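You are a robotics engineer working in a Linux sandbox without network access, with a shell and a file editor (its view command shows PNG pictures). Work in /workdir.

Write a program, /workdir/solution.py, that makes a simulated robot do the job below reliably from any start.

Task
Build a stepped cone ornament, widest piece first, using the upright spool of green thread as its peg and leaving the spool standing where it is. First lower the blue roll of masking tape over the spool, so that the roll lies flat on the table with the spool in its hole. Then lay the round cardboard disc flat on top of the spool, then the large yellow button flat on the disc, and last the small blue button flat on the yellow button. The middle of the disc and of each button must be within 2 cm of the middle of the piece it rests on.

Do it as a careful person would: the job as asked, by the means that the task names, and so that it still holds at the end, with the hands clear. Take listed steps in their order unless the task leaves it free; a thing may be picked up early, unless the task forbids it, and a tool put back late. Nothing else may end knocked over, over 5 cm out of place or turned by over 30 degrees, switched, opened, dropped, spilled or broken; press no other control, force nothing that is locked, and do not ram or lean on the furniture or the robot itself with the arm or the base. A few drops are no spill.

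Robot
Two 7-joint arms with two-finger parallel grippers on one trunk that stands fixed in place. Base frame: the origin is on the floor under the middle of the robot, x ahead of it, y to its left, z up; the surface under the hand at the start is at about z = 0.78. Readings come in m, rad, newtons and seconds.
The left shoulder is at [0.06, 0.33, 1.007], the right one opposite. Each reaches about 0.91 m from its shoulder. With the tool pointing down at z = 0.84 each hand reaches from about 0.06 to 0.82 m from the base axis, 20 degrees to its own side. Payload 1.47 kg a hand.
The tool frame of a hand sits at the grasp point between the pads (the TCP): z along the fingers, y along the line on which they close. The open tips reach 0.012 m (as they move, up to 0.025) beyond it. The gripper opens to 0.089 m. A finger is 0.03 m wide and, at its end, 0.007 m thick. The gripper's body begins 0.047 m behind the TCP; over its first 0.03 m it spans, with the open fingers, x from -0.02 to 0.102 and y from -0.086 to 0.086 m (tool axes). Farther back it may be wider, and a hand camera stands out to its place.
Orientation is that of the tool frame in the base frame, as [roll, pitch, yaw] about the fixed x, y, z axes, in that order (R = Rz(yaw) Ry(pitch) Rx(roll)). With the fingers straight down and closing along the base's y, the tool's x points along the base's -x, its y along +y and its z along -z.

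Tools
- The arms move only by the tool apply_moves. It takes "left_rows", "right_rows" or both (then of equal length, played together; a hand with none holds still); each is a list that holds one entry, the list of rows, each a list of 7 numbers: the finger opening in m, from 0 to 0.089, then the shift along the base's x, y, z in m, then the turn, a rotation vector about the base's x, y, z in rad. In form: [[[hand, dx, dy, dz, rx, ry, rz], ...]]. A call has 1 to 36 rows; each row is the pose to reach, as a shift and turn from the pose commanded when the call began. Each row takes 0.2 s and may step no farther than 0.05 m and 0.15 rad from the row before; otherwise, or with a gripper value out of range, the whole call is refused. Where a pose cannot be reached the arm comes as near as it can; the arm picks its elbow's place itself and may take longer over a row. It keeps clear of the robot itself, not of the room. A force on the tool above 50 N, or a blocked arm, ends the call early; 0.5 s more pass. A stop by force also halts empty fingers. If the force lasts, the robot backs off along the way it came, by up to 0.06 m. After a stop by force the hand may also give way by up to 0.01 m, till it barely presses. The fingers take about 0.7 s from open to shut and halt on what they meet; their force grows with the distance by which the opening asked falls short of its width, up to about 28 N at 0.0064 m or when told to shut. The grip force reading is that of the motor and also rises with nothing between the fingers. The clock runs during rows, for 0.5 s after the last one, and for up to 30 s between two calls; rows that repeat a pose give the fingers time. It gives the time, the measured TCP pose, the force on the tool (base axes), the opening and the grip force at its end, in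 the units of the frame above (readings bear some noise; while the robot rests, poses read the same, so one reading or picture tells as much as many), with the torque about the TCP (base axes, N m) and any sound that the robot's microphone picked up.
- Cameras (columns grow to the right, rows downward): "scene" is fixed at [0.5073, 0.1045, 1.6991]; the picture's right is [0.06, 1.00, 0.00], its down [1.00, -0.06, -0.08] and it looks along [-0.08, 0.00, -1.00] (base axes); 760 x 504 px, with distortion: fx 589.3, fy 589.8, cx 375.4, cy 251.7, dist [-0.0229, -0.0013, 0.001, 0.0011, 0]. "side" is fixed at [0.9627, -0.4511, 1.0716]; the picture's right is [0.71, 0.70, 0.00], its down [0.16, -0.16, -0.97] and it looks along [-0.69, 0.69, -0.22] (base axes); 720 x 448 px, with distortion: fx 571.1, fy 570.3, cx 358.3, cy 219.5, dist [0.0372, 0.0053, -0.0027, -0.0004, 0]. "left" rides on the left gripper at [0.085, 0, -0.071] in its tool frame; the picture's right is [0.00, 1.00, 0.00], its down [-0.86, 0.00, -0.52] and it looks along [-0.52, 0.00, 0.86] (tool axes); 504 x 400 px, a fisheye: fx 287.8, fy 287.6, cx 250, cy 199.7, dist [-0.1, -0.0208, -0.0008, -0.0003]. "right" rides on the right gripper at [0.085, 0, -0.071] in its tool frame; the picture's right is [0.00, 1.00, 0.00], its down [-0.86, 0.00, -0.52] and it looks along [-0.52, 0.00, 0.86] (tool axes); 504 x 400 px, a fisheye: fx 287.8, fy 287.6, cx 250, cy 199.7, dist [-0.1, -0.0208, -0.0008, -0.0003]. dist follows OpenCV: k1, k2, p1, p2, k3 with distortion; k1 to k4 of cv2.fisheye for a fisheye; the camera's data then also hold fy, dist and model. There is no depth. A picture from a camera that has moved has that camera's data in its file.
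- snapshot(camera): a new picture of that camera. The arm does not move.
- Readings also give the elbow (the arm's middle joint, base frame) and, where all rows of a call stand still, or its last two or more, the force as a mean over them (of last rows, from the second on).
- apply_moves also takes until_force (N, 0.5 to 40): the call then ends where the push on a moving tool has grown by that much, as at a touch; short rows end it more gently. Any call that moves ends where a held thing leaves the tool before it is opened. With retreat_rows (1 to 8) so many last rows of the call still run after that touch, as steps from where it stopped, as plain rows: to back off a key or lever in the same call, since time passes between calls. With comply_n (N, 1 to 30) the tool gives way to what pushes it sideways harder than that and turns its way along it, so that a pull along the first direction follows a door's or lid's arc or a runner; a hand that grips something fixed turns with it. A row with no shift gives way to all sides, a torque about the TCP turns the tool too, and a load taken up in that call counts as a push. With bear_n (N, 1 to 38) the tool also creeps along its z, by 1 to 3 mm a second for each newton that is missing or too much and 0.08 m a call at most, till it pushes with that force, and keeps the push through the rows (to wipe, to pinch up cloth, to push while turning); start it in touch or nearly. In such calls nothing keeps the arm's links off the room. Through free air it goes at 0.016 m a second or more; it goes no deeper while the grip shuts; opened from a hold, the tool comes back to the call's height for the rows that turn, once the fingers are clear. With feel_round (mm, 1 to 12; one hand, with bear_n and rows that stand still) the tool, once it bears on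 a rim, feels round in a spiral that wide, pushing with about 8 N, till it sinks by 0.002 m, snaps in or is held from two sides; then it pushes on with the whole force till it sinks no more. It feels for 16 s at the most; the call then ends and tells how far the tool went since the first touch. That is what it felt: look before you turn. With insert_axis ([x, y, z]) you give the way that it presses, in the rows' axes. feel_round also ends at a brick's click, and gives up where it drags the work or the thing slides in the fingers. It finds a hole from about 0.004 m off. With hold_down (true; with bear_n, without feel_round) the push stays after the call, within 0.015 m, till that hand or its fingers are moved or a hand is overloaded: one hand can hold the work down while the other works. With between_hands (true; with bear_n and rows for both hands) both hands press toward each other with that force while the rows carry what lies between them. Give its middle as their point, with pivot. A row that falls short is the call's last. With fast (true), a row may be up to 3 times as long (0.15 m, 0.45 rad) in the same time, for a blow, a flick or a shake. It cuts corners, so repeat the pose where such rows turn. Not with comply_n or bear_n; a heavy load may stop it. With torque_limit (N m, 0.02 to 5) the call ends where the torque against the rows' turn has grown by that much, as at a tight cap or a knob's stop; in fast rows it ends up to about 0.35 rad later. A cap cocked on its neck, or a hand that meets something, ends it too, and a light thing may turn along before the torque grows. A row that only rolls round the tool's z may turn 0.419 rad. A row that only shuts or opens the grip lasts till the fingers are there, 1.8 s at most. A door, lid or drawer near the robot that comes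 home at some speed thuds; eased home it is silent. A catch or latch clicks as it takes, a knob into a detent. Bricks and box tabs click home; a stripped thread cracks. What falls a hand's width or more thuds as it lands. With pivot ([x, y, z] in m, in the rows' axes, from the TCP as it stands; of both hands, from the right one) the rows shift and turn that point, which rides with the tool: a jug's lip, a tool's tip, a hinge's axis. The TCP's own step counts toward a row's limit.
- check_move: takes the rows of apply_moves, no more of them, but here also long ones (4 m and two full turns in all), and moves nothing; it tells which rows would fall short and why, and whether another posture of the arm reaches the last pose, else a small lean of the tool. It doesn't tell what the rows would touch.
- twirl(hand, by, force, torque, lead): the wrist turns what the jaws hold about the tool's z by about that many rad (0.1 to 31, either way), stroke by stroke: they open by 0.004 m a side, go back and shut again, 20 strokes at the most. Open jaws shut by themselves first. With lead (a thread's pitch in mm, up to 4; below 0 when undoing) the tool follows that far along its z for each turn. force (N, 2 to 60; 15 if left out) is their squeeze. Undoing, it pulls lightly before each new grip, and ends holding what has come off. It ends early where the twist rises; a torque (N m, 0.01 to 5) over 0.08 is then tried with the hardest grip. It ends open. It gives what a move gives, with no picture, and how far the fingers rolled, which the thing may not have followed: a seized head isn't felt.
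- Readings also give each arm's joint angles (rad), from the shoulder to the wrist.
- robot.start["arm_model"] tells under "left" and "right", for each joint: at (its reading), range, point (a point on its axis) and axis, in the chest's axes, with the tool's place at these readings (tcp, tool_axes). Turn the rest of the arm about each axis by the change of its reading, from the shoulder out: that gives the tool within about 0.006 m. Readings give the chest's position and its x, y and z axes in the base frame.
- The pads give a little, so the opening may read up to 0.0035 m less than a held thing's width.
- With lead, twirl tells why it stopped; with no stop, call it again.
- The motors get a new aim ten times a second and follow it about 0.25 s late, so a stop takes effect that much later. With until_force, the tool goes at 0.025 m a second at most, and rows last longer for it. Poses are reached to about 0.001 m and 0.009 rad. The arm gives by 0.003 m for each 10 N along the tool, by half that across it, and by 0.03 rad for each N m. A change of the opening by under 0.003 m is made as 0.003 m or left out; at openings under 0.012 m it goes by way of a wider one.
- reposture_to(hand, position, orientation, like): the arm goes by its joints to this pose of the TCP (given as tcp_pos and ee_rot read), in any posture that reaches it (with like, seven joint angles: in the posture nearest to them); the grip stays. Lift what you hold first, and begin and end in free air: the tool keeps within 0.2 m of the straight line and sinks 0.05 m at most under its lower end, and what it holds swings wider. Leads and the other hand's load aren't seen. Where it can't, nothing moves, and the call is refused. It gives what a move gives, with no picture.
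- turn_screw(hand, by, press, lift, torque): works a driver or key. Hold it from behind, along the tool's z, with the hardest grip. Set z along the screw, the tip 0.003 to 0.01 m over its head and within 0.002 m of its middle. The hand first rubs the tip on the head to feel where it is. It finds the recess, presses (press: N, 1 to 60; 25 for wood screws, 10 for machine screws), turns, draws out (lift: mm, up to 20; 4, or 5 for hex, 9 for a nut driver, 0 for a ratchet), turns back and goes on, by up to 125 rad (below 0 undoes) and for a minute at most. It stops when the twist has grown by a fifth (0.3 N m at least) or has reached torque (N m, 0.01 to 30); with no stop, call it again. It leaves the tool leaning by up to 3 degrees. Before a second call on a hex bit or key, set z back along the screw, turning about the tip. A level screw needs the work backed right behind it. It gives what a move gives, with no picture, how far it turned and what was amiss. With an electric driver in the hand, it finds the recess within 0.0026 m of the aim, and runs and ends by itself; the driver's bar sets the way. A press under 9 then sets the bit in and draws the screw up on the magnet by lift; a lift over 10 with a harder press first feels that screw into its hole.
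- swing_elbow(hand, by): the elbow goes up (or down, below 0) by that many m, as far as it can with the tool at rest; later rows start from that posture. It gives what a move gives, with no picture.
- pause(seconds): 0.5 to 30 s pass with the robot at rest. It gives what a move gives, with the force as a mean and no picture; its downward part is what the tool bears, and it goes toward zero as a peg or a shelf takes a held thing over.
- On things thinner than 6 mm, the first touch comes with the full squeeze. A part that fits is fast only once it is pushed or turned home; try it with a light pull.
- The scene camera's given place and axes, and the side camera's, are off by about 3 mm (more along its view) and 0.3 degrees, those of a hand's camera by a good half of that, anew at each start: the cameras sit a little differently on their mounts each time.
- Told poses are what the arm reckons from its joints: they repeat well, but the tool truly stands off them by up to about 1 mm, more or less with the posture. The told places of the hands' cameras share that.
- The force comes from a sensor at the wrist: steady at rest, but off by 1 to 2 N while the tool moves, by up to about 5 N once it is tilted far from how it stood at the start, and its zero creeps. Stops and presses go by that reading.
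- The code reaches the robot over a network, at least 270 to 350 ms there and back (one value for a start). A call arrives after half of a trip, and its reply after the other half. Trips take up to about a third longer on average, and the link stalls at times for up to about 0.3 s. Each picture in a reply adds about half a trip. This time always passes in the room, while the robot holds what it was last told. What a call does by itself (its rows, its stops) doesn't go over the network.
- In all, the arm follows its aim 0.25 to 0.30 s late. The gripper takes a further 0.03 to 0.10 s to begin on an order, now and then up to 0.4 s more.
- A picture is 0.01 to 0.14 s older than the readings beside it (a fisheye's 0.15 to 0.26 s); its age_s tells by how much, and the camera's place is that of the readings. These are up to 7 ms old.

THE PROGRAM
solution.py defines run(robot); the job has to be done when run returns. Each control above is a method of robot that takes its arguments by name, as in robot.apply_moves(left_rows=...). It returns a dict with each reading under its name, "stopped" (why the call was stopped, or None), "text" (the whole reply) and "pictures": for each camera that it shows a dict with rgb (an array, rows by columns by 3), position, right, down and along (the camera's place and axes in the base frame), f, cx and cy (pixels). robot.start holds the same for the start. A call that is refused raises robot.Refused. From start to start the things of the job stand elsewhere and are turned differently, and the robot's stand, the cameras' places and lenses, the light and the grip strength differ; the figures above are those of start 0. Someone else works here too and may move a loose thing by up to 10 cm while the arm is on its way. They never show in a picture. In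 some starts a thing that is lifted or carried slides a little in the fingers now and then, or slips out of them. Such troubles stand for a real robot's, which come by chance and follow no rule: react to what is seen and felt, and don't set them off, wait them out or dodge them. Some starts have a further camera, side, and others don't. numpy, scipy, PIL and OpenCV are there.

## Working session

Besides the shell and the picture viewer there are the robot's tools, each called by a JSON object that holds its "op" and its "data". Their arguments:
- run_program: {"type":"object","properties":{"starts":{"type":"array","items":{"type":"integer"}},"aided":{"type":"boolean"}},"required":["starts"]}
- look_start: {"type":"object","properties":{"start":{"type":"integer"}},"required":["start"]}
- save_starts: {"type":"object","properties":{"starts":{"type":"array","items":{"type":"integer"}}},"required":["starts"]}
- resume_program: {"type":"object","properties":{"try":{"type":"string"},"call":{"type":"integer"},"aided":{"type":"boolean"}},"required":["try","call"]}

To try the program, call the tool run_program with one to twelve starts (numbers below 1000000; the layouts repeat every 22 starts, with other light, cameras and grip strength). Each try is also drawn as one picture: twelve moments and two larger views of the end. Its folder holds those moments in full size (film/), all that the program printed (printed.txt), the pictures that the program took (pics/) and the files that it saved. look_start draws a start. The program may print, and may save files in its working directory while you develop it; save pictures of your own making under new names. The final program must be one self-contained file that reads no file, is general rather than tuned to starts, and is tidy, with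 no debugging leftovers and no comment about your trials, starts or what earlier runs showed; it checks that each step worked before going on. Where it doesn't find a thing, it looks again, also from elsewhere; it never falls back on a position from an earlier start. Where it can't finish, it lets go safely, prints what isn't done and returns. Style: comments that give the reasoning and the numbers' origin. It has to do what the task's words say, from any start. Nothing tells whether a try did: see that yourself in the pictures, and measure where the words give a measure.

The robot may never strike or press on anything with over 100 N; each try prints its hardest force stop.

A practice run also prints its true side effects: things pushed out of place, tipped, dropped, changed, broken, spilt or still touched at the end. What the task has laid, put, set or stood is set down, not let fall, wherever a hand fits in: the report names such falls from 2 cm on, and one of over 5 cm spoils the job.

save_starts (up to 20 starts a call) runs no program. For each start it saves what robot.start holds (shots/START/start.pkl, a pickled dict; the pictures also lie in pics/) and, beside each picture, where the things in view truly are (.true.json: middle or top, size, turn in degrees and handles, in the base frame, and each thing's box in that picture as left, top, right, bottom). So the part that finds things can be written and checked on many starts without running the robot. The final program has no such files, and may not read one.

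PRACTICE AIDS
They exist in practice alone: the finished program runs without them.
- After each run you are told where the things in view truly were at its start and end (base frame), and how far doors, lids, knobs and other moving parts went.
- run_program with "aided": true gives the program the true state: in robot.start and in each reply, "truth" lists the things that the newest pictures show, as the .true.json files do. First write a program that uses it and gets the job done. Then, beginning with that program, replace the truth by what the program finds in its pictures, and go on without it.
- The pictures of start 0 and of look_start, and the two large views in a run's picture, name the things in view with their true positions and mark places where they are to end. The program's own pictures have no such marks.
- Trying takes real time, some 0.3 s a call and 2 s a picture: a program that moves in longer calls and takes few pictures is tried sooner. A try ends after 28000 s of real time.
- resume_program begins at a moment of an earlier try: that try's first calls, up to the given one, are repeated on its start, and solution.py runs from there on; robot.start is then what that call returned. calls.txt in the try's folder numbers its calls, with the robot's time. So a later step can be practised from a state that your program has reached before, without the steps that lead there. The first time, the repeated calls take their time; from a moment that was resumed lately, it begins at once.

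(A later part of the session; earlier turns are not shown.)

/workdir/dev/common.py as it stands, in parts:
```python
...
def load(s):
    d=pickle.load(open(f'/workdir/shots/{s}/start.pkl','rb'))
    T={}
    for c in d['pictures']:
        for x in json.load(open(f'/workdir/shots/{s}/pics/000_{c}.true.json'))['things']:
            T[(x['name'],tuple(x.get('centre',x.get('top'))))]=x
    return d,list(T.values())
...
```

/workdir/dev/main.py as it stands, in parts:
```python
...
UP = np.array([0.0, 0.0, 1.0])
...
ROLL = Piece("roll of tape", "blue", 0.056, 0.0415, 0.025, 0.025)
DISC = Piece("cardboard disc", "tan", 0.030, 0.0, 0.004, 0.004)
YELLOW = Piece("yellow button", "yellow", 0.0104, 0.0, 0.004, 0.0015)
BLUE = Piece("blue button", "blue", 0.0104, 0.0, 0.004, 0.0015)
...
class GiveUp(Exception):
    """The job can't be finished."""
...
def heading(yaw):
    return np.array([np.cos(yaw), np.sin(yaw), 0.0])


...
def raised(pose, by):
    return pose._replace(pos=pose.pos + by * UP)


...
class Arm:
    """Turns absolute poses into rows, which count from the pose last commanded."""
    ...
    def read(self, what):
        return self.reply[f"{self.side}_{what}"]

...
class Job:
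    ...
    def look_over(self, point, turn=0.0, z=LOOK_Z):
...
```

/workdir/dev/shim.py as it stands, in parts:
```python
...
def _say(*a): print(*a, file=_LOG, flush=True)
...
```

```bash
cd /workdir && cat > dev/sheet.py <<'E'
import cv2,glob,numpy as np,os,sys
run,a,b=sys.argv[1],int(sys.argv[2]),int(sys.argv[3])
n=int(sys.argv[4]) if len(sys.argv)>4 else 4
fs=sorted((f for f in glob.glob(f'/workdir/runs/{run}/pics/*.png')),key=lambda f:int(os.path.basename(f).split('_')[0]))
fs=[f for f in fs if a<=int(os.path.basename(f).split('_')[0])<=b]
w=1800//n
ims=[]
for f in fs:
    im=cv2.resize(cv2.imread(f),(w,w*400//504))
    cv2.putText(im,os.path.basename(f)[:-4],(5,18),0,0.55,(0,0,255),2)
    ims.append(im)
while len(ims)%n: ims.append(np.zeros_like(ims[0]))
cv2.imwrite('/tmp/a.png',np.vstack([np.hstack(ims[i:i+n]) for i in range(0,len(ims),n)]))
E
python dev/sheet.py 025_start236 45 200 5; awk '{printf "%s:%s%s ", $1,$2,($4=="snapshot"?"S":"")}' runs/025_start236/calls.txt
```

```text
1:5.1 2:6.8 3:12.0 4:13.6 5:13.9S 6:19.0 7:19.4S 8:22.6 9:22.9S 10:25.2 11:27.3 12:27.6S 13:28.8 14:30.1 15:31.9 16:33.5 17:33.8S 18:36.5 19:38.6 20:38.9S 21:40.1 22:42.9 23:44.1 24:48.0 25:48.3S 26:50.1 27:53.3 28:57.2 29:58.2 30:60.0 31:62.2 32:64.6 33:64.9S 34:68.3 35:68.7S 36:71.0 37:73.8 38:74.2S 39:75.4 40:76.8 41:79.3 42:80.3 43:81.5 44:84.9 45:85.2S 46:87.1 47:90.3 48:91.3 49:92.6 50:94.4 51:95.8 52:96.1S 53:98.9 54:99.2S 55:101.8 56:104.6 57:104.9S 58:106.1 59:107.6 60:110.4 61:111.5 62:112.7 63:115.8 64:116.1S 65:117.9 66:119.0 67:120.2 68:121.8 69:123.3 70:123.6S 71:125.7 72:126.8 73:127.1S 74:128.3 75:129.7 76:131.7 77:132.8 78:134.6 79:135.7 80:136.9 81:138.8 82:140.2 83:140.5S 84:142.3 85:142.6S 86:145.7 87:146.0S 88:150.5 89:150.8S 90:155.7 91:156.0S 92:156.5S 93:160.1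 94:160.5S 95:163.3 96:163.7S 97:167.7 98:168.0S 99:170.7 100:171.0S 101:172.2 102:173.2 103:178.0 104:179.1 105:180.1 
```

View /tmp/a.png

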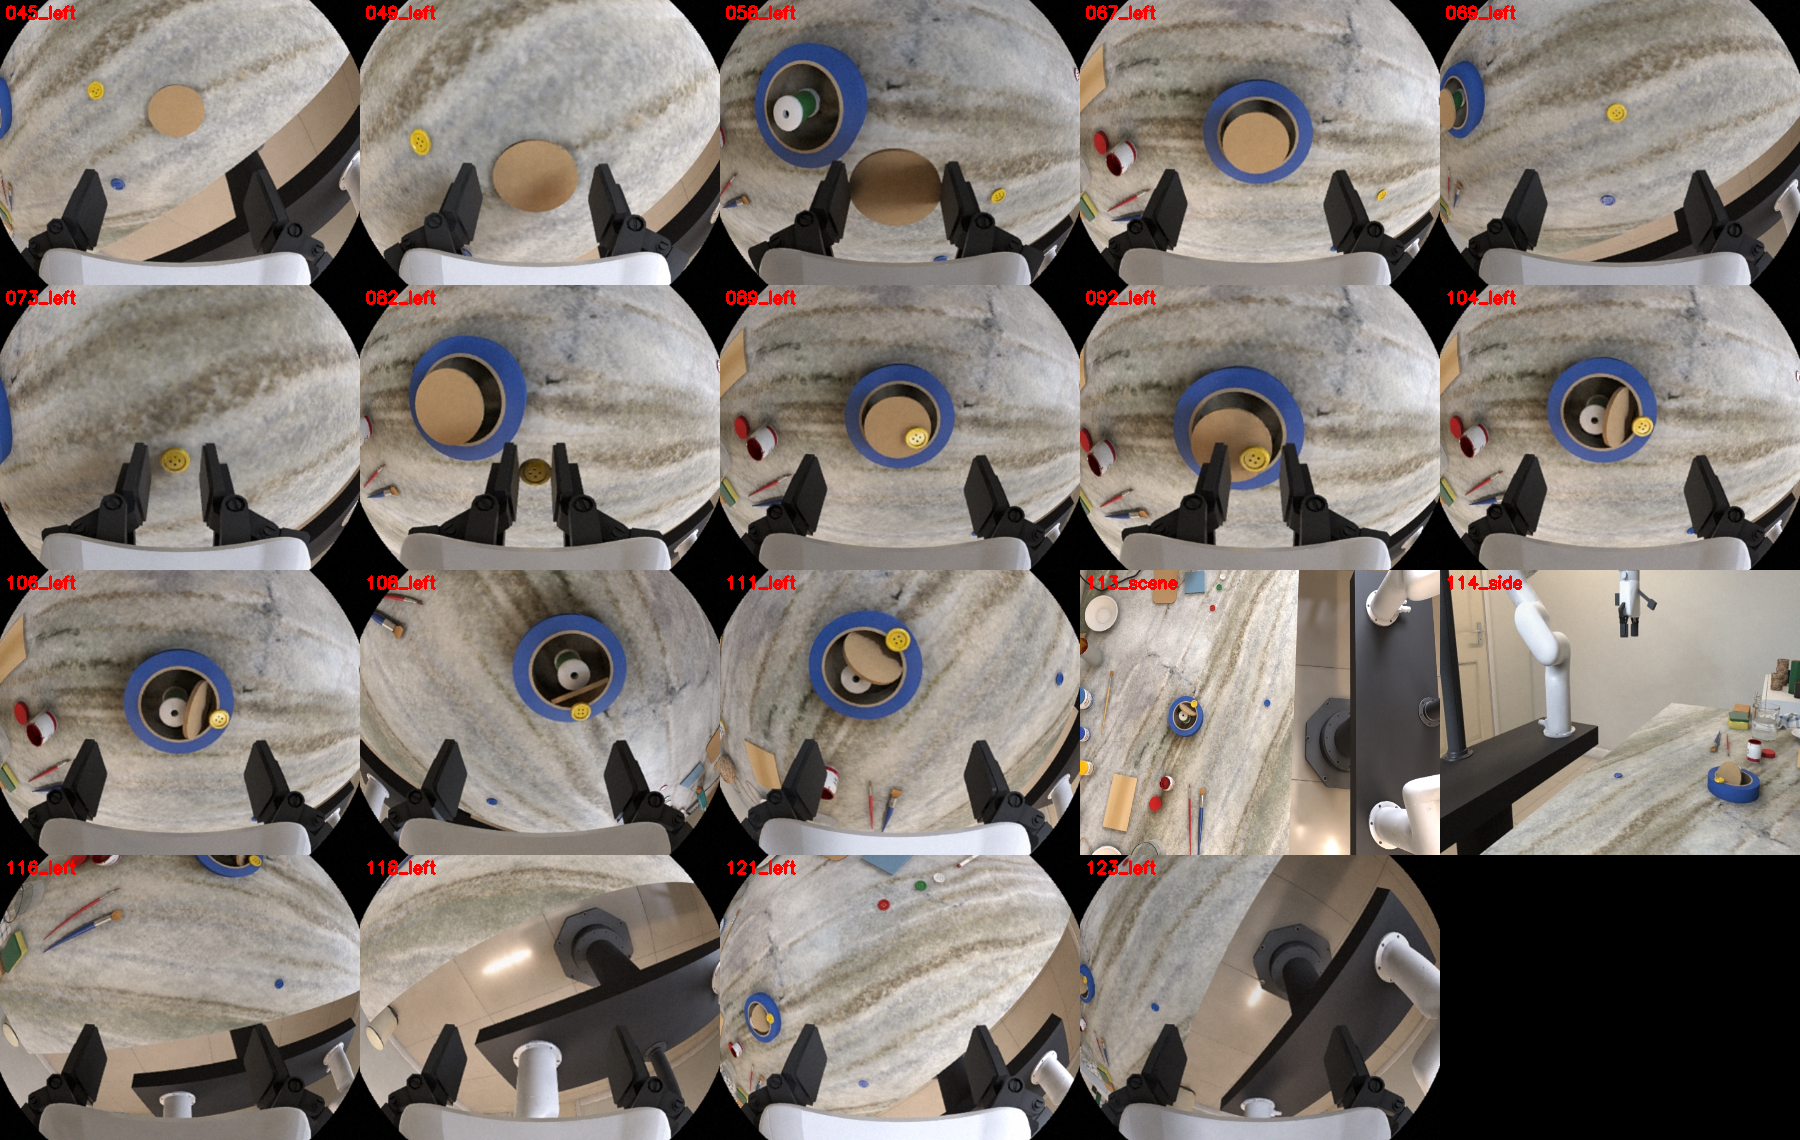

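```bash
cd /workdir && cp solution.py dev/final_v1.py && cat dev/mk.sh; ls dev; cat dev/shim*.py 2>/dev/null | head -90; cat dev/mkdrop.sh; cat dev/tr.sh
```

```text
#!/bin/bash
cd /workdir; cat dev/main.py dev/shim.py "$@" > solution.py; python3 -c "import ast;ast.parse(open('solution.py').read())"
aided.py
an.py
brief.sh
chroma.py
colours.py
common.py
drop.py
ev.py
evalrun.py
evalstart.py
evs.sh
final_v1.py
inhand.py
main.py
mk.sh
mkdrop.sh
refcheck.py
rp.py
scatter.py
sheet.py
shim.py
tr.sh
vision.py
worst.py


# ===== development shim (logging only; not part of the final program) =====
import time as _time, json as _json
_LOG = open("trace.txt", "w")
_N = [0]
def _say(*a): print(*a, file=_LOG, flush=True)
def _f(x): return "[" + " ".join(f"{v:.4f}" for v in x) + "]"
def _s(s): return "none" if s is None else f"q{s.quality:.2f} {_f(s.centre)} t{np.degrees(np.arccos(min(1, s.normal[2]))):.0f}"
_play = Arm.play
def _p(self, path, until_force):
    try:
        return _play(self, path, until_force)
    finally:
        _N[0] += 1; r = self.reply
        _say(f"    #{_N[0]} {r['time']:.1f} {self.side} n{len(path)} -> {_f(path[-1].pos)} y{path[-1].yaw:.2f} l{path[-1].lean:.2f} o{self.opening:.3f} | {_f(self.read('tcp_pos'))} w{self.read('grip_width')} F{self.read('contact_force')}", (r["stopped"] or "")[:75], "OUT" if "out of reach" in r["text"] else "", r.get("sound", ""))
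Arm.play = _p
_TRUTH = [None]
def _pic(self, camera):
    r = self.robot.snapshot(camera=camera); _N[0] += 1; _say(f"    #{_N[0]} picture {camera}")
    if "truth" in r:
        _TRUTH[0] = r["truth"]
        _say("      truth", "; ".join(f"{x['name'][:6]} {_f(x['centre'])} t{x['tilt']}" for x in r["truth"] if x["name"] in ("masking tape", "cardboard disc", "thread spool", "button") and "centre" in x and x["centre"][1] > -0.258))
    return View(r["pictures"][camera], self.table_colours[camera])
Job.picture = _pic
def _wrap(name, show):
    f = getattr(Job, name)
    def g(self, *a, **k):
        t = _time.process_time(); r = f(self, *a, **k); _say(" ", name, show(self, a, r), f"({_time.process_time() - t:.2f}s)"); return r
    setattr(Job, name, g)
_rec = lambda self: "; ".join(f"{p.name[:4]} {_s(s)}" for p, s in self.at.items())
_wrap("note", lambda self, a, r: _rec(self))
_wrap("survey", lambda self, a, r: _rec(self))
_wrap("recheck", lambda self, a, r: f"{a[1].name} {r} {_s(self.at[a[1]])}")
_wrap("examine", lambda self, a, r: f"{a[0].name} {r} {_s(self.at.get(a[0]))} cal {[len(x.mount_errors) for x in self.arms]}")
_wrap("plan", lambda self, a, r: a[0].name + (" none" if r is None else f" cost {r.cost:.2f} {r.grip.arm.side} lean {r.grip.lean:.2f} shift {r.shift:.3f} left {r.grip.left} turns {r.pick.yaw - r.grip.arm.azimuth(r.pick.pos):.2f} {r.place.yaw - r.grip.arm.azimuth(r.place.pos):.2f}"))
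_wrap("hindrance", lambda self, a, r: r and r.name)
_wrap("free_spot", lambda self, a, r: _f(r))
_wrap("pick", lambda self, a, r: f"{a[0].name} {r}")
_wrap("lower", lambda self, a, r: f"{a[0].name} {r} rest {a[1].arm.pose.pos[2] - a[2].pos[2]:.4f}")
_wrap("transfer", lambda self, a, r: f"{a[0].name} {r} {'aside' if len(a) > 2 else ''}")
#!/bin/bash
# counts seed range
cd /workdir; sed "s/@COUNTS@/($1)/; s/@SEED@/$2/; s/@RANGE@/${3:-0, 0.95}/" dev/drop.py > /tmp/drop.py; dev/mk.sh /tmp/drop.py
#!/bin/bash
# compact trace: no moves, no truth
grep -v "^    #.* n[0-9]" /workdir/runs/$1/trace.txt | grep -v "truth\|hindrance None" | sed 's/ t0//g; s/ (0\...s)//; s/0\.\([0-9][0-9][0-9][0-9]\)/\1/g' | cut -c1-200
```

```bash
cd /workdir && dev/mk.sh && cat dev/drop.py && cat dev/scatter.py
```

```text
# ===== development shim: deliberate drops on the last stretch to the stack =====
_DROPS = dict(zip((ROLL, DISC, YELLOW, BLUE), @COUNTS@))
_RNG = [None]
_move = Arm.move
_los = Job.lay_on_stack
def _lay(self, piece, plan):
    if _RNG[0] is None:
        _RNG[0] = np.random.default_rng(int(abs(self.robot.start["pictures"]["scene"]["position"][0]) * 1e5) + @SEED@)
    if _DROPS[piece] <= 0:
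        return _los(self, piece, plan)
    def move(arm, *poses, **k):
        if k.get("step") == 0.025:
            _DROPS[piece] -= 1
            Arm.move = _move
            f = _RNG[0].uniform(@RANGE@)
            p = poses[0]._replace(pos=arm.pose.pos + f * (poses[0].pos - arm.pose.pos))
            _move(arm, p, **k)
            under = p.pos - grip_pose(plan.grip, np.zeros(3), p.yaw).pos
            _say("  ***", f"DROP-{piece.name[:4]}@{1000 * apart(under, self.at[SPOOL].centre):.0f}")
            arm.held_width = None
            _move(arm, p, opening=arm.read("grip_width") + (0.012 if piece is ROLL else 0.005))
            raise Slipped
        return _move(arm, *poses, **k)
    Arm.move = move
    try:
        return _los(self, piece, plan)
    finally:
        Arm.move = _move
Job.lay_on_stack = _lay


# ===== development shim: the robot first scatters the pieces, then a fresh job begins =====
_run = run
def run(robot):
    job = Job(robot)
    job.survey(); job.find(SPOOL)
    sp = job.at[SPOOL].centre
    rng = np.random.default_rng(int(abs(robot.start["pictures"]["scene"]["position"][0]) * 1e5) + @SEED@)
    for piece in (ROLL, DISC, YELLOW, BLUE):
        job.find(piece)
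    for piece in (ROLL, DISC, YELLOW, BLUE):
        job.find(piece)
        c = job.at[piece].centre; best = None
        for _ in range(200):
            spot = at_height(c + 0.1 * heading(rng.uniform(0, 6.3)), TABLE_Z)
            gap = min(job.gaps(piece, spot, TABLE_Z).values()) - piece.radius
            if gap < 0.004 or job.room_at(spot) < piece.radius + 0.005 or spot[0] - piece.radius < job.near_edge: continue
            score = apart(spot, sp) if @FAR@ else -gap
            if best is None or score > best[0]: best = score, spot
        plan = best and job.plan(piece, best[1])
        _say("  ***", "SCATTER", piece.name[:4], best and round(best[0], 3), bool(plan))
        if plan and plan.cost < 3:
            job.transfer(piece, plan, best[1]); job.find(piece)
    job.use(None)
    fresh = Job(robot); fresh.arms = job.arms
    _say("  ***", "FRESH")
    try:
        fresh.build(); print("built")
    except GiveUp as e:
        print("gave up", e)
    fresh.use(None)
```

{"op": "run_program", "data": {"starts": [236], "aided": true}}

```text
start 236: the program ran to its end; ended at 181 s after 103 calls; force stops 0; side effects: none; picture: runs/026_start236/film.png
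truly, at the start (base frame, m): masking tape middle [0.491, 0.269, 0.792], turned 158.0 degrees; marble table top [0.785, 0.0, 0.78], turned -90.0 degrees; cardboard disc middle [0.493, -0.112, 0.782], turned 155.0 degrees; thread spool middle [0.746, 0.086, 0.801], turned -90.0 degrees; button middle [0.576, -0.07, 0.782], turned -170.0 degrees; button middle [0.477, 0.023, 0.782], turned 138.0 degrees; wide blue brush middle [0.665, 0.37, 0.786], turned -88.0 degrees; button middle [0.695, -0.262, 0.782], turned -90.0 degrees; button middle [0.678, -0.335, 0.782], turned 51.0 degrees; thin red brush middle [0.7, 0.36, 0.783], turned -82.0 degrees; button middle [0.669, -0.372, 0.782], turned 98.0 degrees; red paint pot middle [0.78, 0.27, 0.802], turned -90.0 degrees
truly, at the end (base frame, m): masking tape middle [0.747, 0.086, 0.792], turned -169.0 degrees; marble table top [0.785, 0.0, 0.78], turned -90.0 degrees; cardboard disc middle [0.747, 0.085, 0.825], turned 147.0 degrees; thread spool middle [0.746, 0.086, 0.801], turned -90.0 degrees; button middle [0.747, 0.085, 0.829], turned -150.0 degrees; button middle [0.746, 0.085, 0.832], turned 157.0 degrees
truly, parts that move: glue gun trigger turns from 0 (shut) to 24 (open) degrees: -0 at the start, -0 to -0 on the way, -0 at the end
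The cardboard disc slipped out of the fingers.
The ornament is built.
```

```bash
cd /workdir && cat > solution.py <<'E'
def run(robot):
    s = robot.start
    print({k: s[k] for k in ("left_tcp_pos", "left_ee_rot", "left_grip_width", "left_contact_force", "left_grasp_force", "stopped")})
    robot.snapshot(camera="side")
    r = robot.snapshot(camera="left")
    for x in r["truth"]:
        if x["name"] in ("masking tape", "cardboard disc", "thread spool", "button") and "centre" in x and abs(x["centre"][1] - 0.07) < 0.06 and x["centre"][0] > 0.6:
            print(x["name"], x["centre"], x["tilt"])
E
```

```text
(no output)
```

{"op": "resume_program", "data": {"try": "025_start236", "call": 75, "aided": true}}

```text
start 236: the program ran to its end; ended at 131 s after 2 calls; force stops 0; side effects: none; picture: runs/027_start236/film.png
truly, at the start (base frame, m): masking tape middle [0.491, 0.269, 0.792], turned 158.0 degrees; marble table top [0.785, 0.0, 0.78], turned -90.0 degrees; cardboard disc middle [0.493, -0.112, 0.782], turned 155.0 degrees; thread spool middle [0.746, 0.086, 0.801], turned -90.0 degrees; button middle [0.576, -0.07, 0.782], turned -170.0 degrees; button middle [0.477, 0.023, 0.782], turned 138.0 degrees; wide blue brush middle [0.665, 0.37, 0.786], turned -88.0 degrees; button middle [0.695, -0.262, 0.782], turned -90.0 degrees; button middle [0.678, -0.335, 0.782], turned 51.0 degrees; thin red brush middle [0.7, 0.36, 0.783], turned -82.0 degrees; button middle [0.669, -0.372, 0.782], turned 98.0 degrees; red paint pot middle [0.78, 0.27, 0.802], turned -90.0 degrees
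truly, at the end (base frame, m): masking tape middle [0.745, 0.084, 0.792], turned 126.0 degrees; marble table top [0.785, 0.0, 0.78], turned -90.0 degrees; cardboard disc middle [0.747, 0.085, 0.825], turned -174.0 degrees; thread spool middle [0.746, 0.086, 0.801], turned -90.0 degrees; button middle [0.734, 0.072, 0.829], turned -141.0 degrees; button middle [0.477, 0.023, 0.782], turned 138.0 degrees; red paint pot middle [0.78, 0.27, 0.802], turned -90.0 degrees; red paint cap middle [0.815, 0.325, 0.785], turned -90.0 degrees; glue brush middle [1.025, 0.06, 0.784], turned -90.0 degrees; thin red brush middle [0.7, 0.36, 0.783], turned -82.0 degrees; wide blue brush middle [0.665, 0.37, 0.786], turned -88.0 degrees; plywood base middle [0.93, 0.33, 0.783], turned -95.0 degrees; button middle [0.695, -0.262, 0.782], turned -90.0 degrees; blue paint cap middle [1.08, 0.16, 0.823], turned -90.0 degrees; blue paint pot middle [1.08, 0.16, 0.802], turned -90.0 degrees; yellow paint cap middle [1.05, 0.25, 0.823], turned -90.0 degrees
truly, parts that move: glue gun trigger turns from 0 (shut) to 24 (open) degrees: -0 at the start, -0 to -0 on the way, -0 at the end
{'left_tcp_pos': [0.7383, 0.07, 0.8596], 'left_ee_rot': [-3.14, -0.156, -0.368], 'left_grip_width': 0.0316, 'left_contact_force': [0.3, 0.2, 0.1], 'left_grasp_force': 0.1, 'stopped': None}
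masking tape [0.745, 0.084, 0.792] 0
cardboard disc [0.747, 0.085, 0.825] 0
thread spool [0.746, 0.086, 0.801] 0
button [0.734, 0.072, 0.829] 0
```

{"op": "resume_program", "data": {"try": "025_start236", "call": 76, "aided": true}}

```text
start 236: the program ran to its end; ended at 133 s after 2 calls; force stops 0; side effects: none; picture: runs/028_start236/film.png
truly, at the start (base frame, m): masking tape middle [0.491, 0.269, 0.792], turned 158.0 degrees; marble table top [0.785, 0.0, 0.78], turned -90.0 degrees; cardboard disc middle [0.493, -0.112, 0.782], turned 155.0 degrees; thread spool middle [0.746, 0.086, 0.801], turned -90.0 degrees; button middle [0.576, -0.07, 0.782], turned -170.0 degrees; button middle [0.477, 0.023, 0.782], turned 138.0 degrees; wide blue brush middle [0.665, 0.37, 0.786], turned -88.0 degrees; button middle [0.695, -0.262, 0.782], turned -90.0 degrees; button middle [0.678, -0.335, 0.782], turned 51.0 degrees; thin red brush middle [0.7, 0.36, 0.783], turned -82.0 degrees; button middle [0.669, -0.372, 0.782], turned 98.0 degrees; red paint pot middle [0.78, 0.27, 0.802], turned -90.0 degrees
truly, at the end (base frame, m): masking tape middle [0.745, 0.084, 0.792], turned 126.0 degrees; marble table top [0.785, 0.0, 0.78], turned -90.0 degrees; cardboard disc middle [0.747, 0.085, 0.825], turned -174.0 degrees; thread spool middle [0.746, 0.086, 0.801], turned -90.0 degrees; button middle [0.734, 0.072, 0.829], turned -141.0 degrees; button middle [0.477, 0.023, 0.782], turned 138.0 degrees; red paint pot middle [0.78, 0.27, 0.802], turned -90.0 degrees; red paint cap middle [0.815, 0.325, 0.785], turned -90.0 degrees; glue brush middle [1.025, 0.06, 0.784], turned -90.0 degrees; thin red brush middle [0.7, 0.36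, 0.783], turned -82.0 degrees; wide blue brush middle [0.665, 0.37, 0.786], turned -88.0 degrees; plywood base middle [0.93, 0.33, 0.783], turned -95.0 degrees; button middle [0.695, -0.262, 0.782], turned -90.0 degrees; blue paint cap middle [1.08, 0.16, 0.823], turned -90.0 degrees; blue paint pot middle [1.08, 0.16, 0.802], turned -90.0 degrees; yellow paint cap middle [1.05, 0.25, 0.823], turned -90.0 degrees
{'left_tcp_pos': [0.7384, 0.0699, 0.854], 'left_ee_rot': [-3.14, -0.156, -0.368], 'left_grip_width': 0.0316, 'left_contact_force': [0.3, -0.1, 0.1], 'left_grasp_force': 0.1, 'stopped': None}
masking tape [0.745, 0.084, 0.792] 0
cardboard disc [0.747, 0.085, 0.825] 0
thread spool [0.746, 0.086, 0.801] 0
button [0.734, 0.072, 0.829] 0
```

{"op": "resume_program", "data": {"try": "025_start236", "call": 78, "aided": true}}

```text
start 236: the program ran to its end; ended at 136 s after 2 calls; force stops 0; side effects: card disc is still touched; picture: runs/029_start236/film.png
truly, at the start (base frame, m): masking tape middle [0.491, 0.269, 0.792], turned 158.0 degrees; marble table top [0.785, 0.0, 0.78], turned -90.0 degrees; cardboard disc middle [0.493, -0.112, 0.782], turned 155.0 degrees; thread spool middle [0.746, 0.086, 0.801], turned -90.0 degrees; button middle [0.576, -0.07, 0.782], turned -170.0 degrees; button middle [0.477, 0.023, 0.782], turned 138.0 degrees; wide blue brush middle [0.665, 0.37, 0.786], turned -88.0 degrees; button middle [0.695, -0.262, 0.782], turned -90.0 degrees; button middle [0.678, -0.335, 0.782], turned 51.0 degrees; thin red brush middle [0.7, 0.36, 0.783], turned -82.0 degrees; button middle [0.669, -0.372, 0.782], turned 98.0 degrees; red paint pot middle [0.78, 0.27, 0.802], turned -90.0 degrees
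truly, at the end (base frame, m): masking tape middle [0.745, 0.084, 0.792], turned 126.0 degrees; marble table top [0.785, 0.0, 0.78], turned -90.0 degrees; cardboard disc middle [0.742, 0.076, 0.826], turned -177.0 degrees; thread spool middle [0.747, 0.086, 0.801], turned -90.0 degrees; button middle [0.72, 0.05, 0.812], turned -143.0 degrees; button middle [0.477, 0.023, 0.782], turned 138.0 degrees; red paint pot middle [0.78, 0.27, 0.802], turned -90.0 degrees; red paint cap middle [0.815, 0.325, 0.785], turned -90.0 degrees; glue brush middle [1.025, 0.06, 0.784], turned -90.0 degrees; thin red brush middle [0.7, 0.36, 0.783], turned -82.0 degrees; wide blue brush middle [0.665, 0.37, 0.786], turned -88.0 degrees; plywood base middle [0.93, 0.33, 0.783], turned -95.0 degrees; button middle [0.695, -0.262, 0.782], turned -90.0 degrees; blue paint cap middle [1.08, 0.16, 0.823], turned -90.0 degrees; blue paint pot middle [1.08, 0.16, 0.802], turned -90.0 degrees; yellow paint cap middle [1.05, 0.25, 0.823], turned -90.0 degrees
{'left_tcp_pos': [0.738, 0.0702, 0.8549], 'left_ee_rot': [-3.14, -0.154, -0.368], 'left_grip_width': 0.0137, 'left_contact_force': [0.4, -0.1, 0.2], 'left_grasp_force': 0.1, 'stopped': None}
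masking tape [0.745, 0.084, 0.792] 0
cardboard disc [0.742, 0.076, 0.826] 27
thread spool [0.747, 0.086, 0.801] 0
button [0.72, 0.05, 0.812] 31
```

```bash
cd /workdir && cat > dev/edge.py <<'E'


# ===== development shim: lets go of a piece off the spool's axis, in a random direction =====
_DROPS = dict(zip((ROLL, DISC, YELLOW, BLUE), @COUNTS@))
_RNG = [None]
_move = Arm.move
_los = Job.lay_on_stack
def _lay(self, piece, plan):
    if _RNG[0] is None:
        _RNG[0] = np.random.default_rng(int(abs(self.robot.start["pictures"]["scene"]["position"][0]) * 1e5) + @SEED@)
    if _DROPS[piece] <= 0:
        return _los(self, piece, plan)
    def move(arm, *poses, **k):
        if k.get("step") == 0.025:
            _DROPS[piece] -= 1
            Arm.move = _move
            r, a = _RNG[0].uniform(@RANGE@), _RNG[0].uniform(0, 2 * np.pi)
            p = poses[0]._replace(pos=poses[0].pos + r * heading(a) - @LOWER@ * UP)
            _move(arm, raised(p, @LOWER@), p, **k)
            _say("  ***", f"DROP-{piece.name[:4]}@{1000 * r:.0f} az {np.degrees(a):.0f}")
            arm.held_width = None
            _move(arm, p, opening=arm.read("grip_width") + (0.012 if piece is ROLL else 0.008))
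            raise Slipped
        return _move(arm, *poses, **k)
    Arm.move = move
    try:
        return _los(self, piece, plan)
    finally:
        Arm.move = _move
Job.lay_on_stack = _lay
if @STOP@:
    _ex = Job.examine
    def _e(self, piece, guess):
        r = _ex(self, piece, guess)
        if not any(_DROPS.values()):
            self.look_over(guess, 2.0); self.look_over(guess, -2.0)
            raise GiveUp("enough")
        return r
    Job.examine = _e
E
cat > dev/mkedge.sh <<'E'
#!/bin/bash
# counts seed range lower stop
cd /workdir; sed "s/@COUNTS@/($1)/; s/@SEED@/$2/; s/@RANGE@/$3/; s/@LOWER@/$4/g; s/@STOP@/$5/" dev/edge.py > /tmp/edge.py; dev/mk.sh /tmp/edge.py
E
chmod +x dev/mkedge.sh; dev/mkedge.sh "0,1,0,0" 1 "0.015, 0.028" 0.0 True; cat dev/brief.sh; python - <<'E'
import pickle,glob
s=pickle.load(open(sorted(glob.glob('/workdir/shots/*/start.pkl'))[0],'rb'))
for j in s['arm_model']['left']['joints'] if 'joints' in s['arm_model']['left'] else s['arm_model']['left']: print(j)
E
```

```text
#!/bin/bash
sed -E 's/ q \[[^]]*\]//; s/\| \[([^]]*)\] \[[^]]*\]/| [\1]/; s/stopped in row ([0-9]+) \([a-z]+ hand\): /STOP \1 /; s/the force on the tool changed by as much as was asked.*/touch/; s/; the commanded.*//; s/ \[\]$//' "$1"
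at
range
point
axis
slides
tcp
tool_axes
```

{"op": "run_program", "data": {"starts": [0,1,2,3,4,5,6,7,8,9,10,11], "aided": true}}

```text
start 0: the program ran to its end; ended at 115 s after 59 calls; force stops 0; side effects: none; picture: runs/030_start0/film.png
truly, at the start (base frame, m): masking tape middle [0.491, 0.235, 0.792], turned -13.0 degrees; marble table top [0.785, 0.0, 0.78], turned -90.0 degrees; cardboard disc middle [0.618, -0.011, 0.782], turned -43.0 degrees; thread spool middle [0.637, 0.121, 0.801], turned -90.0 degrees; button middle [0.515, -0.016, 0.782], turned 139.0 degrees; button middle [0.456, 0.027, 0.782], turned 109.0 degrees; button middle [0.695, -0.262, 0.782], turned -90.0 degrees; button middle [0.678, -0.335, 0.782], turned 51.0 degrees; wide blue brush middle [0.665, 0.37, 0.786], turned -88.0 degrees; button middle [0.669, -0.372, 0.782], turned 98.0 degrees; thin red brush middle [0.7, 0.36, 0.783], turned -82.0 degrees
truly, at the end (base frame, m): masking tape middle [0.638, 0.12, 0.792], turned -20.0 degrees; marble table top [0.785, 0.0, 0.78], turned -90.0 degrees; cardboard disc middle [0.663, 0.124, 0.819], turned -32.0 degrees; thread spool middle [0.637, 0.121, 0.801], turned -90.0 degrees; button middle [0.515, -0.016, 0.782], turned 139.0 degrees; button middle [0.456, 0.027, 0.782], turned 109.0 degrees
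The cardboard disc slipped out of the fingers.
Stopped, as enough. Not in place: cardboard disc, yellow button, blue button

start 1: the program ran to its end; ended at 106 s after 54 calls; force stops 0; side effects: none; picture: runs/030_start1/film.png
truly, at the start (base frame, m): masking tape middle [0.433, 0.328, 0.792], turned -83.0 degrees; marble table top [0.785, 0.0, 0.78], turned -90.0 degrees; cardboard disc middle [0.451, -0.145, 0.782], turned -17.0 degrees; thread spool middle [0.76, 0.175, 0.801], turned -90.0 degrees; button middle [0.592, -0.172, 0.782], turned 23.0 degrees; button middle [0.47, 0.012, 0.782], turned 109.0 degrees; button middle [0.695, -0.262, 0.782], turned -90.0 degrees; button middle [0.678, -0.335, 0.782], turned 51.0 degrees; wide blue brush middle [0.665, 0.37, 0.786], turned -88.0 degrees; button middle [0.669, -0.372, 0.782], turned 98.0 degrees; thin red brush middle [0.7, 0.36, 0.783], turned -82.0 degrees; crayon middle [0.665, -0.47, 0.784], turned -90.0 degrees; red paint pot middle [0.78, 0.27, 0.802], turned -90.0 degrees; drip tile middle [0.77, -0.345, 0.783], turned -82.0 degrees
truly, at the end (base frame, m): masking tape middle [0.761, 0.173, 0.792], turned -124.0 degrees; marble table top [0.785, 0.0, 0.78], turned -90.0 degrees; cardboard disc middle [0.778, 0.223, 0.807], turned 21.0 degrees; thread spool middle [0.76, 0.175, 0.801], turned -90.0 degrees; button middle [0.592, -0.172, 0.782], turned 23.0 degrees; button middle [0.47, 0.012, 0.782], turned 109.0 degrees
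The cardboard disc slipped out of the fingers.
Stopped, as enough. Not in place: cardboard disc, yellow button, blue button

start 2: the program ran to its end; ended at 113 s after 59 calls; force stops 0; side effects: none; picture: runs/030_start2/film.png
truly, at the start (base frame, m): masking tape middle [0.535, 0.201, 0.792], turned -71.0 degrees; marble table top [0.785, -0.05, 0.78], turned -90.0 degrees; cardboard disc middle [0.568, -0.156, 0.782], turned 69.0 degrees; thread spool middle [0.675, 0.065, 0.801], turned -90.0 degrees; button middle [0.652, -0.151, 0.782], turned -82.0 degrees; button middle [0.462, -0.064, 0.782], turned -140.0 degrees; button middle [0.695, -0.312, 0.782], turned -90.0 degrees; button middle [0.678, -0.385, 0.782], turned 51.0 degrees; button middle [0.669, -0.422, 0.782], turned 98.0 degrees
truly, at the end (base frame, m): masking tape middle [0.677, 0.064, 0.792], turned -79.0 degrees; marble table top [0.785, -0.05, 0.78], turned -90.0 degrees; cardboard disc middle [0.672, 0.092, 0.819], turned 89.0 degrees; thread spool middle [0.675, 0.065, 0.801], turned -90.0 degrees; button middle [0.652, -0.151, 0.782], turned -82.0 degrees; button middle [0.462, -0.064, 0.782], turned -140.0 degrees
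The cardboard disc slipped out of the fingers.
Stopped, as enough. Not in place: cardboard disc, yellow button, blue button

start 3: the program ran to its end; ended at 117 s after 59 calls; force stops 0; side effects: none; picture: runs/030_start3/film.png
truly, at the start (base frame, m): masking tape middle [0.391, 0.291, 0.792], turned 112.0 degrees; marble table top [0.735, 0.0, 0.78], turned -90.0 degrees; cardboard disc middle [0.375, -0.078, 0.782], turned 124.0 degrees; thread spool middle [0.608, 0.075, 0.801], turned -90.0 degrees; button middle [0.446, 0.041, 0.782], turned -175.0 degrees; button middle [0.479, 0.072, 0.782], turned -133.0 degrees; button middle [0.645, -0.262, 0.782], turned -90.0 degrees; wide blue brush middle [0.615, 0.37, 0.786], turned -88.0 degrees; button middle [0.628, -0.335, 0.782], turned 51.0 degrees; thin red brush middle [0.65, 0.36, 0.783], turned -82.0 degrees; button middle [0.619, -0.372, 0.782], turned 98.0 degrees; red paint pot middle [0.73, 0.27, 0.802], turned -90.0 degrees; drip tile middle [0.72, -0.345, 0.783], turned -82.0 degrees
truly, at the end (base frame, m): masking tape middle [0.608, 0.074, 0.792], turned 95.0 degrees; marble table top [0.735, 0.0, 0.78], turned -90.0 degrees; cardboard disc middle [0.61, 0.048, 0.819], turned 154.0 degrees; thread spool middle [0.608, 0.075, 0.801], turned -90.0 degrees; button middle [0.446, 0.041, 0.782], turned -175.0 degrees; button middle [0.479, 0.072, 0.782], turned -133.0 degrees; crayon middle [0.615, -0.47, 0.784], turned -90.0 degrees; eraser middle [0.62, -0.57, 0.786], turned -90.0 degrees; wide blue brush middle [0.615, 0.37, 0.786], turned -88.0 degrees; button middle [0.619, -0.372, 0.782], turned 98.0 degrees; button middle [0.628, -0.335, 0.782],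 turned 51.0 degrees; sponge middle [0.66, 0.57, 0.796]
truly, parts that move: loaded hot glue stick slides from 0 (shut) to 46 (open) mm: 0 at the start, 0 to 0 on the way, 0 at the end
The cardboard disc slipped out of the fingers.
Stopped, as enough. Not in place: cardboard disc, yellow button, blue button

start 4: the program ran to its end; ended at 124 s after 67 calls; force stops 0; side effects: none; picture: runs/030_start4/film.png
truly, at the start (base frame, m): masking tape middle [0.493, 0.233, 0.792], turned -91.0 degrees; marble table top [0.785, 0.0, 0.78], turned -90.0 degrees; cardboard disc middle [0.449, -0.106, 0.782], turned -164.0 degrees; thread spool middle [0.546, 0.07, 0.801], turned -90.0 degrees; button middle [0.505, -0.224, 0.782], turned 164.0 degrees; button middle [0.582, -0.021, 0.782], turned -113.0 degrees; wide blue brush middle [0.665, 0.37, 0.786], turned -88.0 degrees; thin red brush middle [0.7, 0.36, 0.783], turned -82.0 degrees
truly, at the end (base frame, m): masking tape middle [0.548, 0.068, 0.792], turned -143.0 degrees; marble table top [0.785, 0.0, 0.78], turned -90.0 degrees; cardboard disc middle [0.57, 0.053, 0.818], turned -145.0 degrees; thread spool middle [0.546, 0.07, 0.801], turned -90.0 degrees; button middle [0.505, -0.224, 0.782], turned 164.0 degrees; button middle [0.582, -0.021, 0.782], turned -113.0 degrees
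The cardboard disc slipped out of the fingers.
Stopped, as enough. Not in place: cardboard disc, yellow button, blue button

start 5: the program ran to its end; ended at 130 s after 67 calls; force stops 0; side effects: none; picture: runs/030_start5/film.png
truly, at the start (base frame, m): masking tape middle [0.297, 0.158, 0.792], turned 78.0 degrees; marble table top [0.635, -0.15, 0.78], turned -90.0 degrees; cardboard disc middle [0.273, -0.165, 0.782], turned -49.0 degrees; thread spool middle [0.588, -0.129, 0.801], turned -90.0 degrees; button middle [0.383, -0.145, 0.782], turned 167.0 degrees; button middle [0.404, -0.066, 0.782], turned -23.0 degrees; button middle [0.545, -0.412, 0.782], turned -90.0 degrees; button middle [0.528, -0.485, 0.782], turned 51.0 degrees; button middle [0.519, -0.522, 0.782], turned 98.0 degrees; wide blue brush middle [0.515, 0.22, 0.786], turned -88.0 degrees; drip tile middle [0.62, -0.495, 0.783], turned -82.0 degrees; thin red brush middle [0.55, 0.21, 0.783], turned -82.0 degrees; red paint pot middle [0.63, 0.12, 0.802], turned -90.0 degrees; crayon middle [0.515, -0.62, 0.784], turned -90.0 degrees; hot glue gun middle [0.62, -0.62, 0.832], turned 90.0 degrees; glue gun trigger middle [0.62, -0.614, 0.815], turned to -0.0 degrees (shut 0.0, open 24.0)
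truly, at the end (base frame, m): masking tape middle [0.588, -0.129, 0.792], turned 73.0 degrees; marble table top [0.635, -0.15, 0.78], turned -90.0 degrees; cardboard disc middle [0.613, -0.131, 0.819], turned -70.0 degrees; thread spool middle [0.588, -0.129, 0.801], turned -90.0 degrees; button middle [0.383, -0.145, 0.782], turned 167.0 degrees; button middle [0.404, -0.066, 0.782], turned -23.0 degrees; button middle [0.519, -0.522, 0.782], turned 98.0 degrees; button middle [0.528, -0.485, 0.782], turned 51.0 degrees; crayon middle [0.515, -0.62, 0.784], turned -90.0 degrees; sponge middle [0.56, 0.42, 0.796]; button middle [0.545, -0.412, 0.782], turned -90.0 degrees; sanding block middle [0.56, 0.56, 0.795], turned -90.0 degrees; loaded hot glue stick middle [0.62, -0.667, 0.884], slid to 0.0 (shut 0.0, open 0.046); hot glue gun middle [0.62, -0.62, 0.832], turned 90.0 degrees; drip tile middle [0.62, -0.495, 0.783], turned -82.0 degrees; glue gun trigger middle [0.62, -0.614, 0.815], turned to -0.0 degrees (shut 0.0, open 24.0)
truly, parts that move: glue gun trigger turns from 0 (shut) to 24 (open) degrees: -0 at the start, -0 to -0 on the way, -0 at the end; loaded hot glue stick slides from 0 (shut) to 46 (open) mm: 0 at the start, 0 to 0 on the way, 0 at the end
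The cardboard disc slipped out of the fingers.
Stopped, as enough. Not in place: cardboard disc, yellow button, blue button

start 6: the program ran to its end; ended at 137 s after 71 calls; force stops 0; side effects: none; picture: runs/030_start6/film.png
truly, at the start (base frame, m): masking tape middle [0.543, 0.223, 0.792], turned -25.0 degrees; marble table top [0.785, -0.1, 0.78], turned -90.0 degrees; cardboard disc middle [0.459, -0.231, 0.782], turned 0.0 degrees; thread spool middle [0.672, -0.141, 0.801], turned -90.0 degrees; button middle [0.613, -0.248, 0.782], turned 1.0 degrees; button middle [0.527, -0.041, 0.782], turned 132.0 degrees; wide blue brush middle [0.665, 0.27, 0.786], turned -88.0 degrees; thin red brush middle [0.7, 0.26, 0.783], turned -82.0 degrees; red paint pot middle [0.78, 0.17, 0.802], turned -90.0 degrees; button middle [0.695, -0.362, 0.782], turned -90.0 degrees; button middle [0.678, -0.435, 0.782], turned 51.0 degrees; red paint cap middle [0.815, 0.225, 0.785], turned -90.0 degrees; button middle [0.669, -0.472, 0.782], turned 98.0 degrees
truly, at the end (base frame, m): masking tape middle [0.674, -0.141, 0.792], turned -36.0 degrees; marble table top [0.785, -0.1, 0.78], turned -90.0 degrees; cardboard disc middle [0.66, -0.16, 0.82], turned 2.0 degrees; thread spool middle [0.672, -0.141, 0.801], turned -90.0 degrees; button middle [0.613, -0.248, 0.782], turned 1.0 degrees; button middle [0.527, -0.041, 0.782], turned 132.0 degrees
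truly, parts that move: glue gun trigger turns from 0 (shut) to 24 (open) degrees: -0 at the start, -0 to -0 on the way, -0 at the end; loaded hot glue stick slides from 0 (shut) to 46 (open) mm: 0 at the start, 0 to 0 on the way, 0 at the end
The roll of tape slipped out of the fingers.
The cardboard disc slipped out of the fingers.
Stopped, as enough. Not in place: cardboard disc, yellow button, blue button

start 7: the program ran to its end; ended at 103 s after 54 calls; force stops 0; side effects: none; picture: runs/030_start7/film.png
truly, at the start (base frame, m): masking tape middle [0.449, 0.134, 0.792], turned 77.0 degrees; marble table top [0.785, 0.0, 0.78], turned -90.0 degrees; cardboard disc middle [0.563, -0.118, 0.782], turned 51.0 degrees; thread spool middle [0.648, 0.073, 0.801], turned -90.0 degrees; button middle [0.568, -0.029, 0.782], turned -109.0 degrees; button middle [0.478, 0.006, 0.782], turned -64.0 degrees; wide blue brush middle [0.665, 0.37, 0.786], turned -88.0 degrees; thin red brush middle [0.7, 0.36, 0.783], turned -82.0 degrees
truly, at the end (base frame, m): masking tape middle [0.649, 0.071, 0.792], turned 65.0 degrees; marble table top [0.785, 0.0, 0.78], turned -90.0 degrees; cardboard disc middle [0.688, 0.041, 0.807], turned 69.0 degrees; thread spool middle [0.648, 0.073, 0.801], turned -90.0 degrees; button middle [0.568, -0.029, 0.782], turned -109.0 degrees; button middle [0.478, 0.006, 0.782], turned -64.0 degrees
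The cardboard disc slipped out of the fingers.
Stopped, as enough. Not in place: cardboard disc, yellow button, blue button

start 8: the program ran to its end; ended at 149 s after 75 calls; force stops 0; side effects: none; picture: runs/030_start8/film.png
truly, at the start (base frame, m): masking tape middle [0.499, 0.19, 0.792], turned -87.0 degrees; marble table top [0.735, -0.05, 0.78], turned -90.0 degrees; cardboard disc middle [0.451, -0.162, 0.782], turned 78.0 degrees; thread spool middle [0.545, 0.034, 0.801], turned -90.0 degrees; button middle [0.501, -0.218, 0.782], turned -56.0 degrees; button middle [0.506, -0.05, 0.782], turned 157.0 degrees; wide blue brush middle [0.615, 0.32, 0.786], turned -88.0 degrees; thin red brush middle [0.65, 0.31, 0.783], turned -82.0 degrees; button middle [0.645, -0.312, 0.782], turned -90.0 degrees; red paint pot middle [0.73, 0.22, 0.802], turned -90.0 degrees; button middle [0.628, -0.385, 0.782], turned 51.0 degrees; button middle [0.619, -0.422, 0.782], turned 98.0 degrees; red paint cap middle [0.765, 0.275, 0.785], turned -90.0 degrees; drip tile middle [0.72, -0.395, 0.783], turned -82.0 degrees; brush water glass middle [0.75, 0.4, 0.826], turned -90.0 degrees
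truly, at the end (base frame, m): masking tape middle [0.544, 0.033, 0.792], turned -129.0 degrees; marble table top [0.735, -0.05, 0.78], turned -90.0 degrees; cardboard disc middle [0.521, 0.046, 0.819], turned 122.0 degrees; thread spool middle [0.545, 0.034, 0.801], turned -90.0 degrees; button middle [0.501, -0.218, 0.782], turned -56.0 degrees; button middle [0.506, -0.05, 0.782], turned 157.0 degrees; crayon middle [0.615, -0.52, 0.784], turned -90.0 degrees; button middle [0.619, -0.422, 0.782], turned 98.0 degrees; button middle [0.628, -0.385, 0.782], turned 51.0 degrees; eraser middle [0.62, -0.62, 0.786], turned -90.0 degrees; wide blue brush middle [0.615, 0.32, 0.786], turned -88.0 degrees
truly, parts that move: glue gun trigger turns from 0 (shut) to 24 (open) degrees: -0 at the start, -0 to -0 on the way, -0 at the end
The cardboard disc slipped out of the fingers.
The cardboard disc slipped out of the fingers.
Stopped, as enough. Not in place: cardboard disc, yellow button, blue button

start 9: the program ran to its end; ended at 119 s after 59 calls; force stops 0; side effects: none; picture: runs/030_start9/film.png
truly, at the start (base frame, m): masking tape middle [0.494, 0.127, 0.792], turned 111.0 degrees; marble table top [0.785, 0.0, 0.78], turned -90.0 degrees; cardboard disc middle [0.497, -0.104, 0.782], turned -64.0 degrees; thread spool middle [0.651, -0.034, 0.801], turned -90.0 degrees; button middle [0.564, -0.203, 0.782], turned 88.0 degrees; button middle [0.544, 0.034, 0.782], turned -134.0 degrees; wide blue brush middle [0.665, 0.37, 0.786], turned -88.0 degrees; button middle [0.695, -0.262, 0.782], turned -90.0 degrees; button middle [0.678, -0.335, 0.782], turned 51.0 degrees; thin red brush middle [0.7, 0.36, 0.783], turned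 -82.0 degrees; button middle [0.669, -0.372, 0.782], turned 98.0 degrees; red paint pot middle [0.78, 0.27, 0.802], turned -90.0 degrees
truly, at the end (base frame, m): masking tape middle [0.653, -0.034, 0.792], turned 91.0 degrees; marble table top [0.785, 0.0, 0.78], turned -90.0 degrees; cardboard disc middle [0.67, -0.052, 0.819], turned -67.0 degrees; thread spool middle [0.651, -0.034, 0.801], turned -90.0 degrees; button middle [0.564, -0.203, 0.782], turned 88.0 degrees; button middle [0.544, 0.034, 0.782], turned -134.0 degrees
truly, parts that move: glue gun trigger turns from 0 (shut) to 24 (open) degrees: -0 at the start, -0 to -0 on the way, -0 at the end
The cardboard disc slipped out of the fingers.
Stopped, as enough. Not in place: cardboard disc, yellow button, blue button

start 10: the program ran to its end; ended at 112 s after 59 calls; force stops 0; side effects: none; picture: runs/030_start10/film.png
truly, at the start (base frame, m): masking tape middle [0.596, 0.021, 0.792], turned 150.0 degrees; marble table top [0.785, 0.05, 0.78], turned -90.0 degrees; cardboard disc middle [0.469, -0.005, 0.782], turned -76.0 degrees; thread spool middle [0.593, 0.136, 0.801], turned -90.0 degrees; button middle [0.413, 0.003, 0.782], turned -118.0 degrees; button middle [0.426, 0.079, 0.782], turned -125.0 degrees; wide blue brush middle [0.665, 0.42, 0.786], turned -88.0 degrees; thin red brush middle [0.7, 0.41, 0.783], turned -82.0 degrees; red paint pot middle [0.78, 0.32, 0.802], turned -90.0 degrees; red paint cap middle [0.815, 0.375, 0.785], turned -90.0 degrees; brush water glass middle [0.8, 0.5, 0.826], turned -90.0 degrees; button middle [0.695, -0.212, 0.782], turned -90.0 degrees
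truly, at the end (base frame, m): masking tape middle [0.594, 0.137, 0.792], turned -171.0 degrees; marble table top [0.785, 0.05, 0.78], turned -90.0 degrees; cardboard disc middle [0.618, 0.129, 0.819], turned -58.0 degrees; thread spool middle [0.593, 0.136, 0.801], turned -90.0 degrees; button middle [0.413, 0.003, 0.782], turned -118.0 degrees; button middle [0.426, 0.079, 0.782], turned -125.0 degrees
The cardboard disc slipped out of the fingers.
Stopped, as enough. Not in place: cardboard disc, yellow button, blue button

start 11: the program ran to its end; ended at 127 s after 67 calls; force stops 0; side effects: none; picture: runs/030_start11/film.png
truly, at the start (base frame, m): masking tape middle [0.543, 0.215, 0.792], turned -71.0 degrees; marble table top [0.785, 0.0, 0.78], turned -90.0 degrees; cardboard disc middle [0.473, -0.135, 0.782], turned -45.0 degrees; thread spool middle [0.632, 0.068, 0.801], turned -90.0 degrees; button middle [0.631, -0.166, 0.782], turned 54.0 degrees; button middle [0.441, 0.039, 0.782], turned -13.0 degrees; button middle [0.695, -0.262, 0.782], turned -90.0 degrees; button middle [0.678, -0.335, 0.782], turned 51.0 degrees; button middle [0.669, -0.372, 0.782], turned 98.0 degrees; drip tile middle [0.77, -0.345, 0.783], turned -82.0 degrees
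truly, at the end (base frame, m): masking tape middle [0.632, 0.068, 0.792], turned -106.0 degrees; marble table top [0.785, 0.0, 0.78], turned -90.0 degrees; cardboard disc middle [0.656, 0.079, 0.819], turned -21.0 degrees; thread spool middle [0.632, 0.068, 0.801], turned -90.0 degrees; button middle [0.631, -0.166, 0.782], turned 54.0 degrees; button middle [0.441, 0.039, 0.782], turned -13.0 degrees
truly, parts that move: glue gun trigger turns from 0 (shut) to 24 (open) degrees: -0 at the start, -0 to -0 on the way, -0 at the end
The cardboard disc slipped out of the fingers.
Stopped, as enough. Not in place: cardboard disc, yellow button, blue button
```

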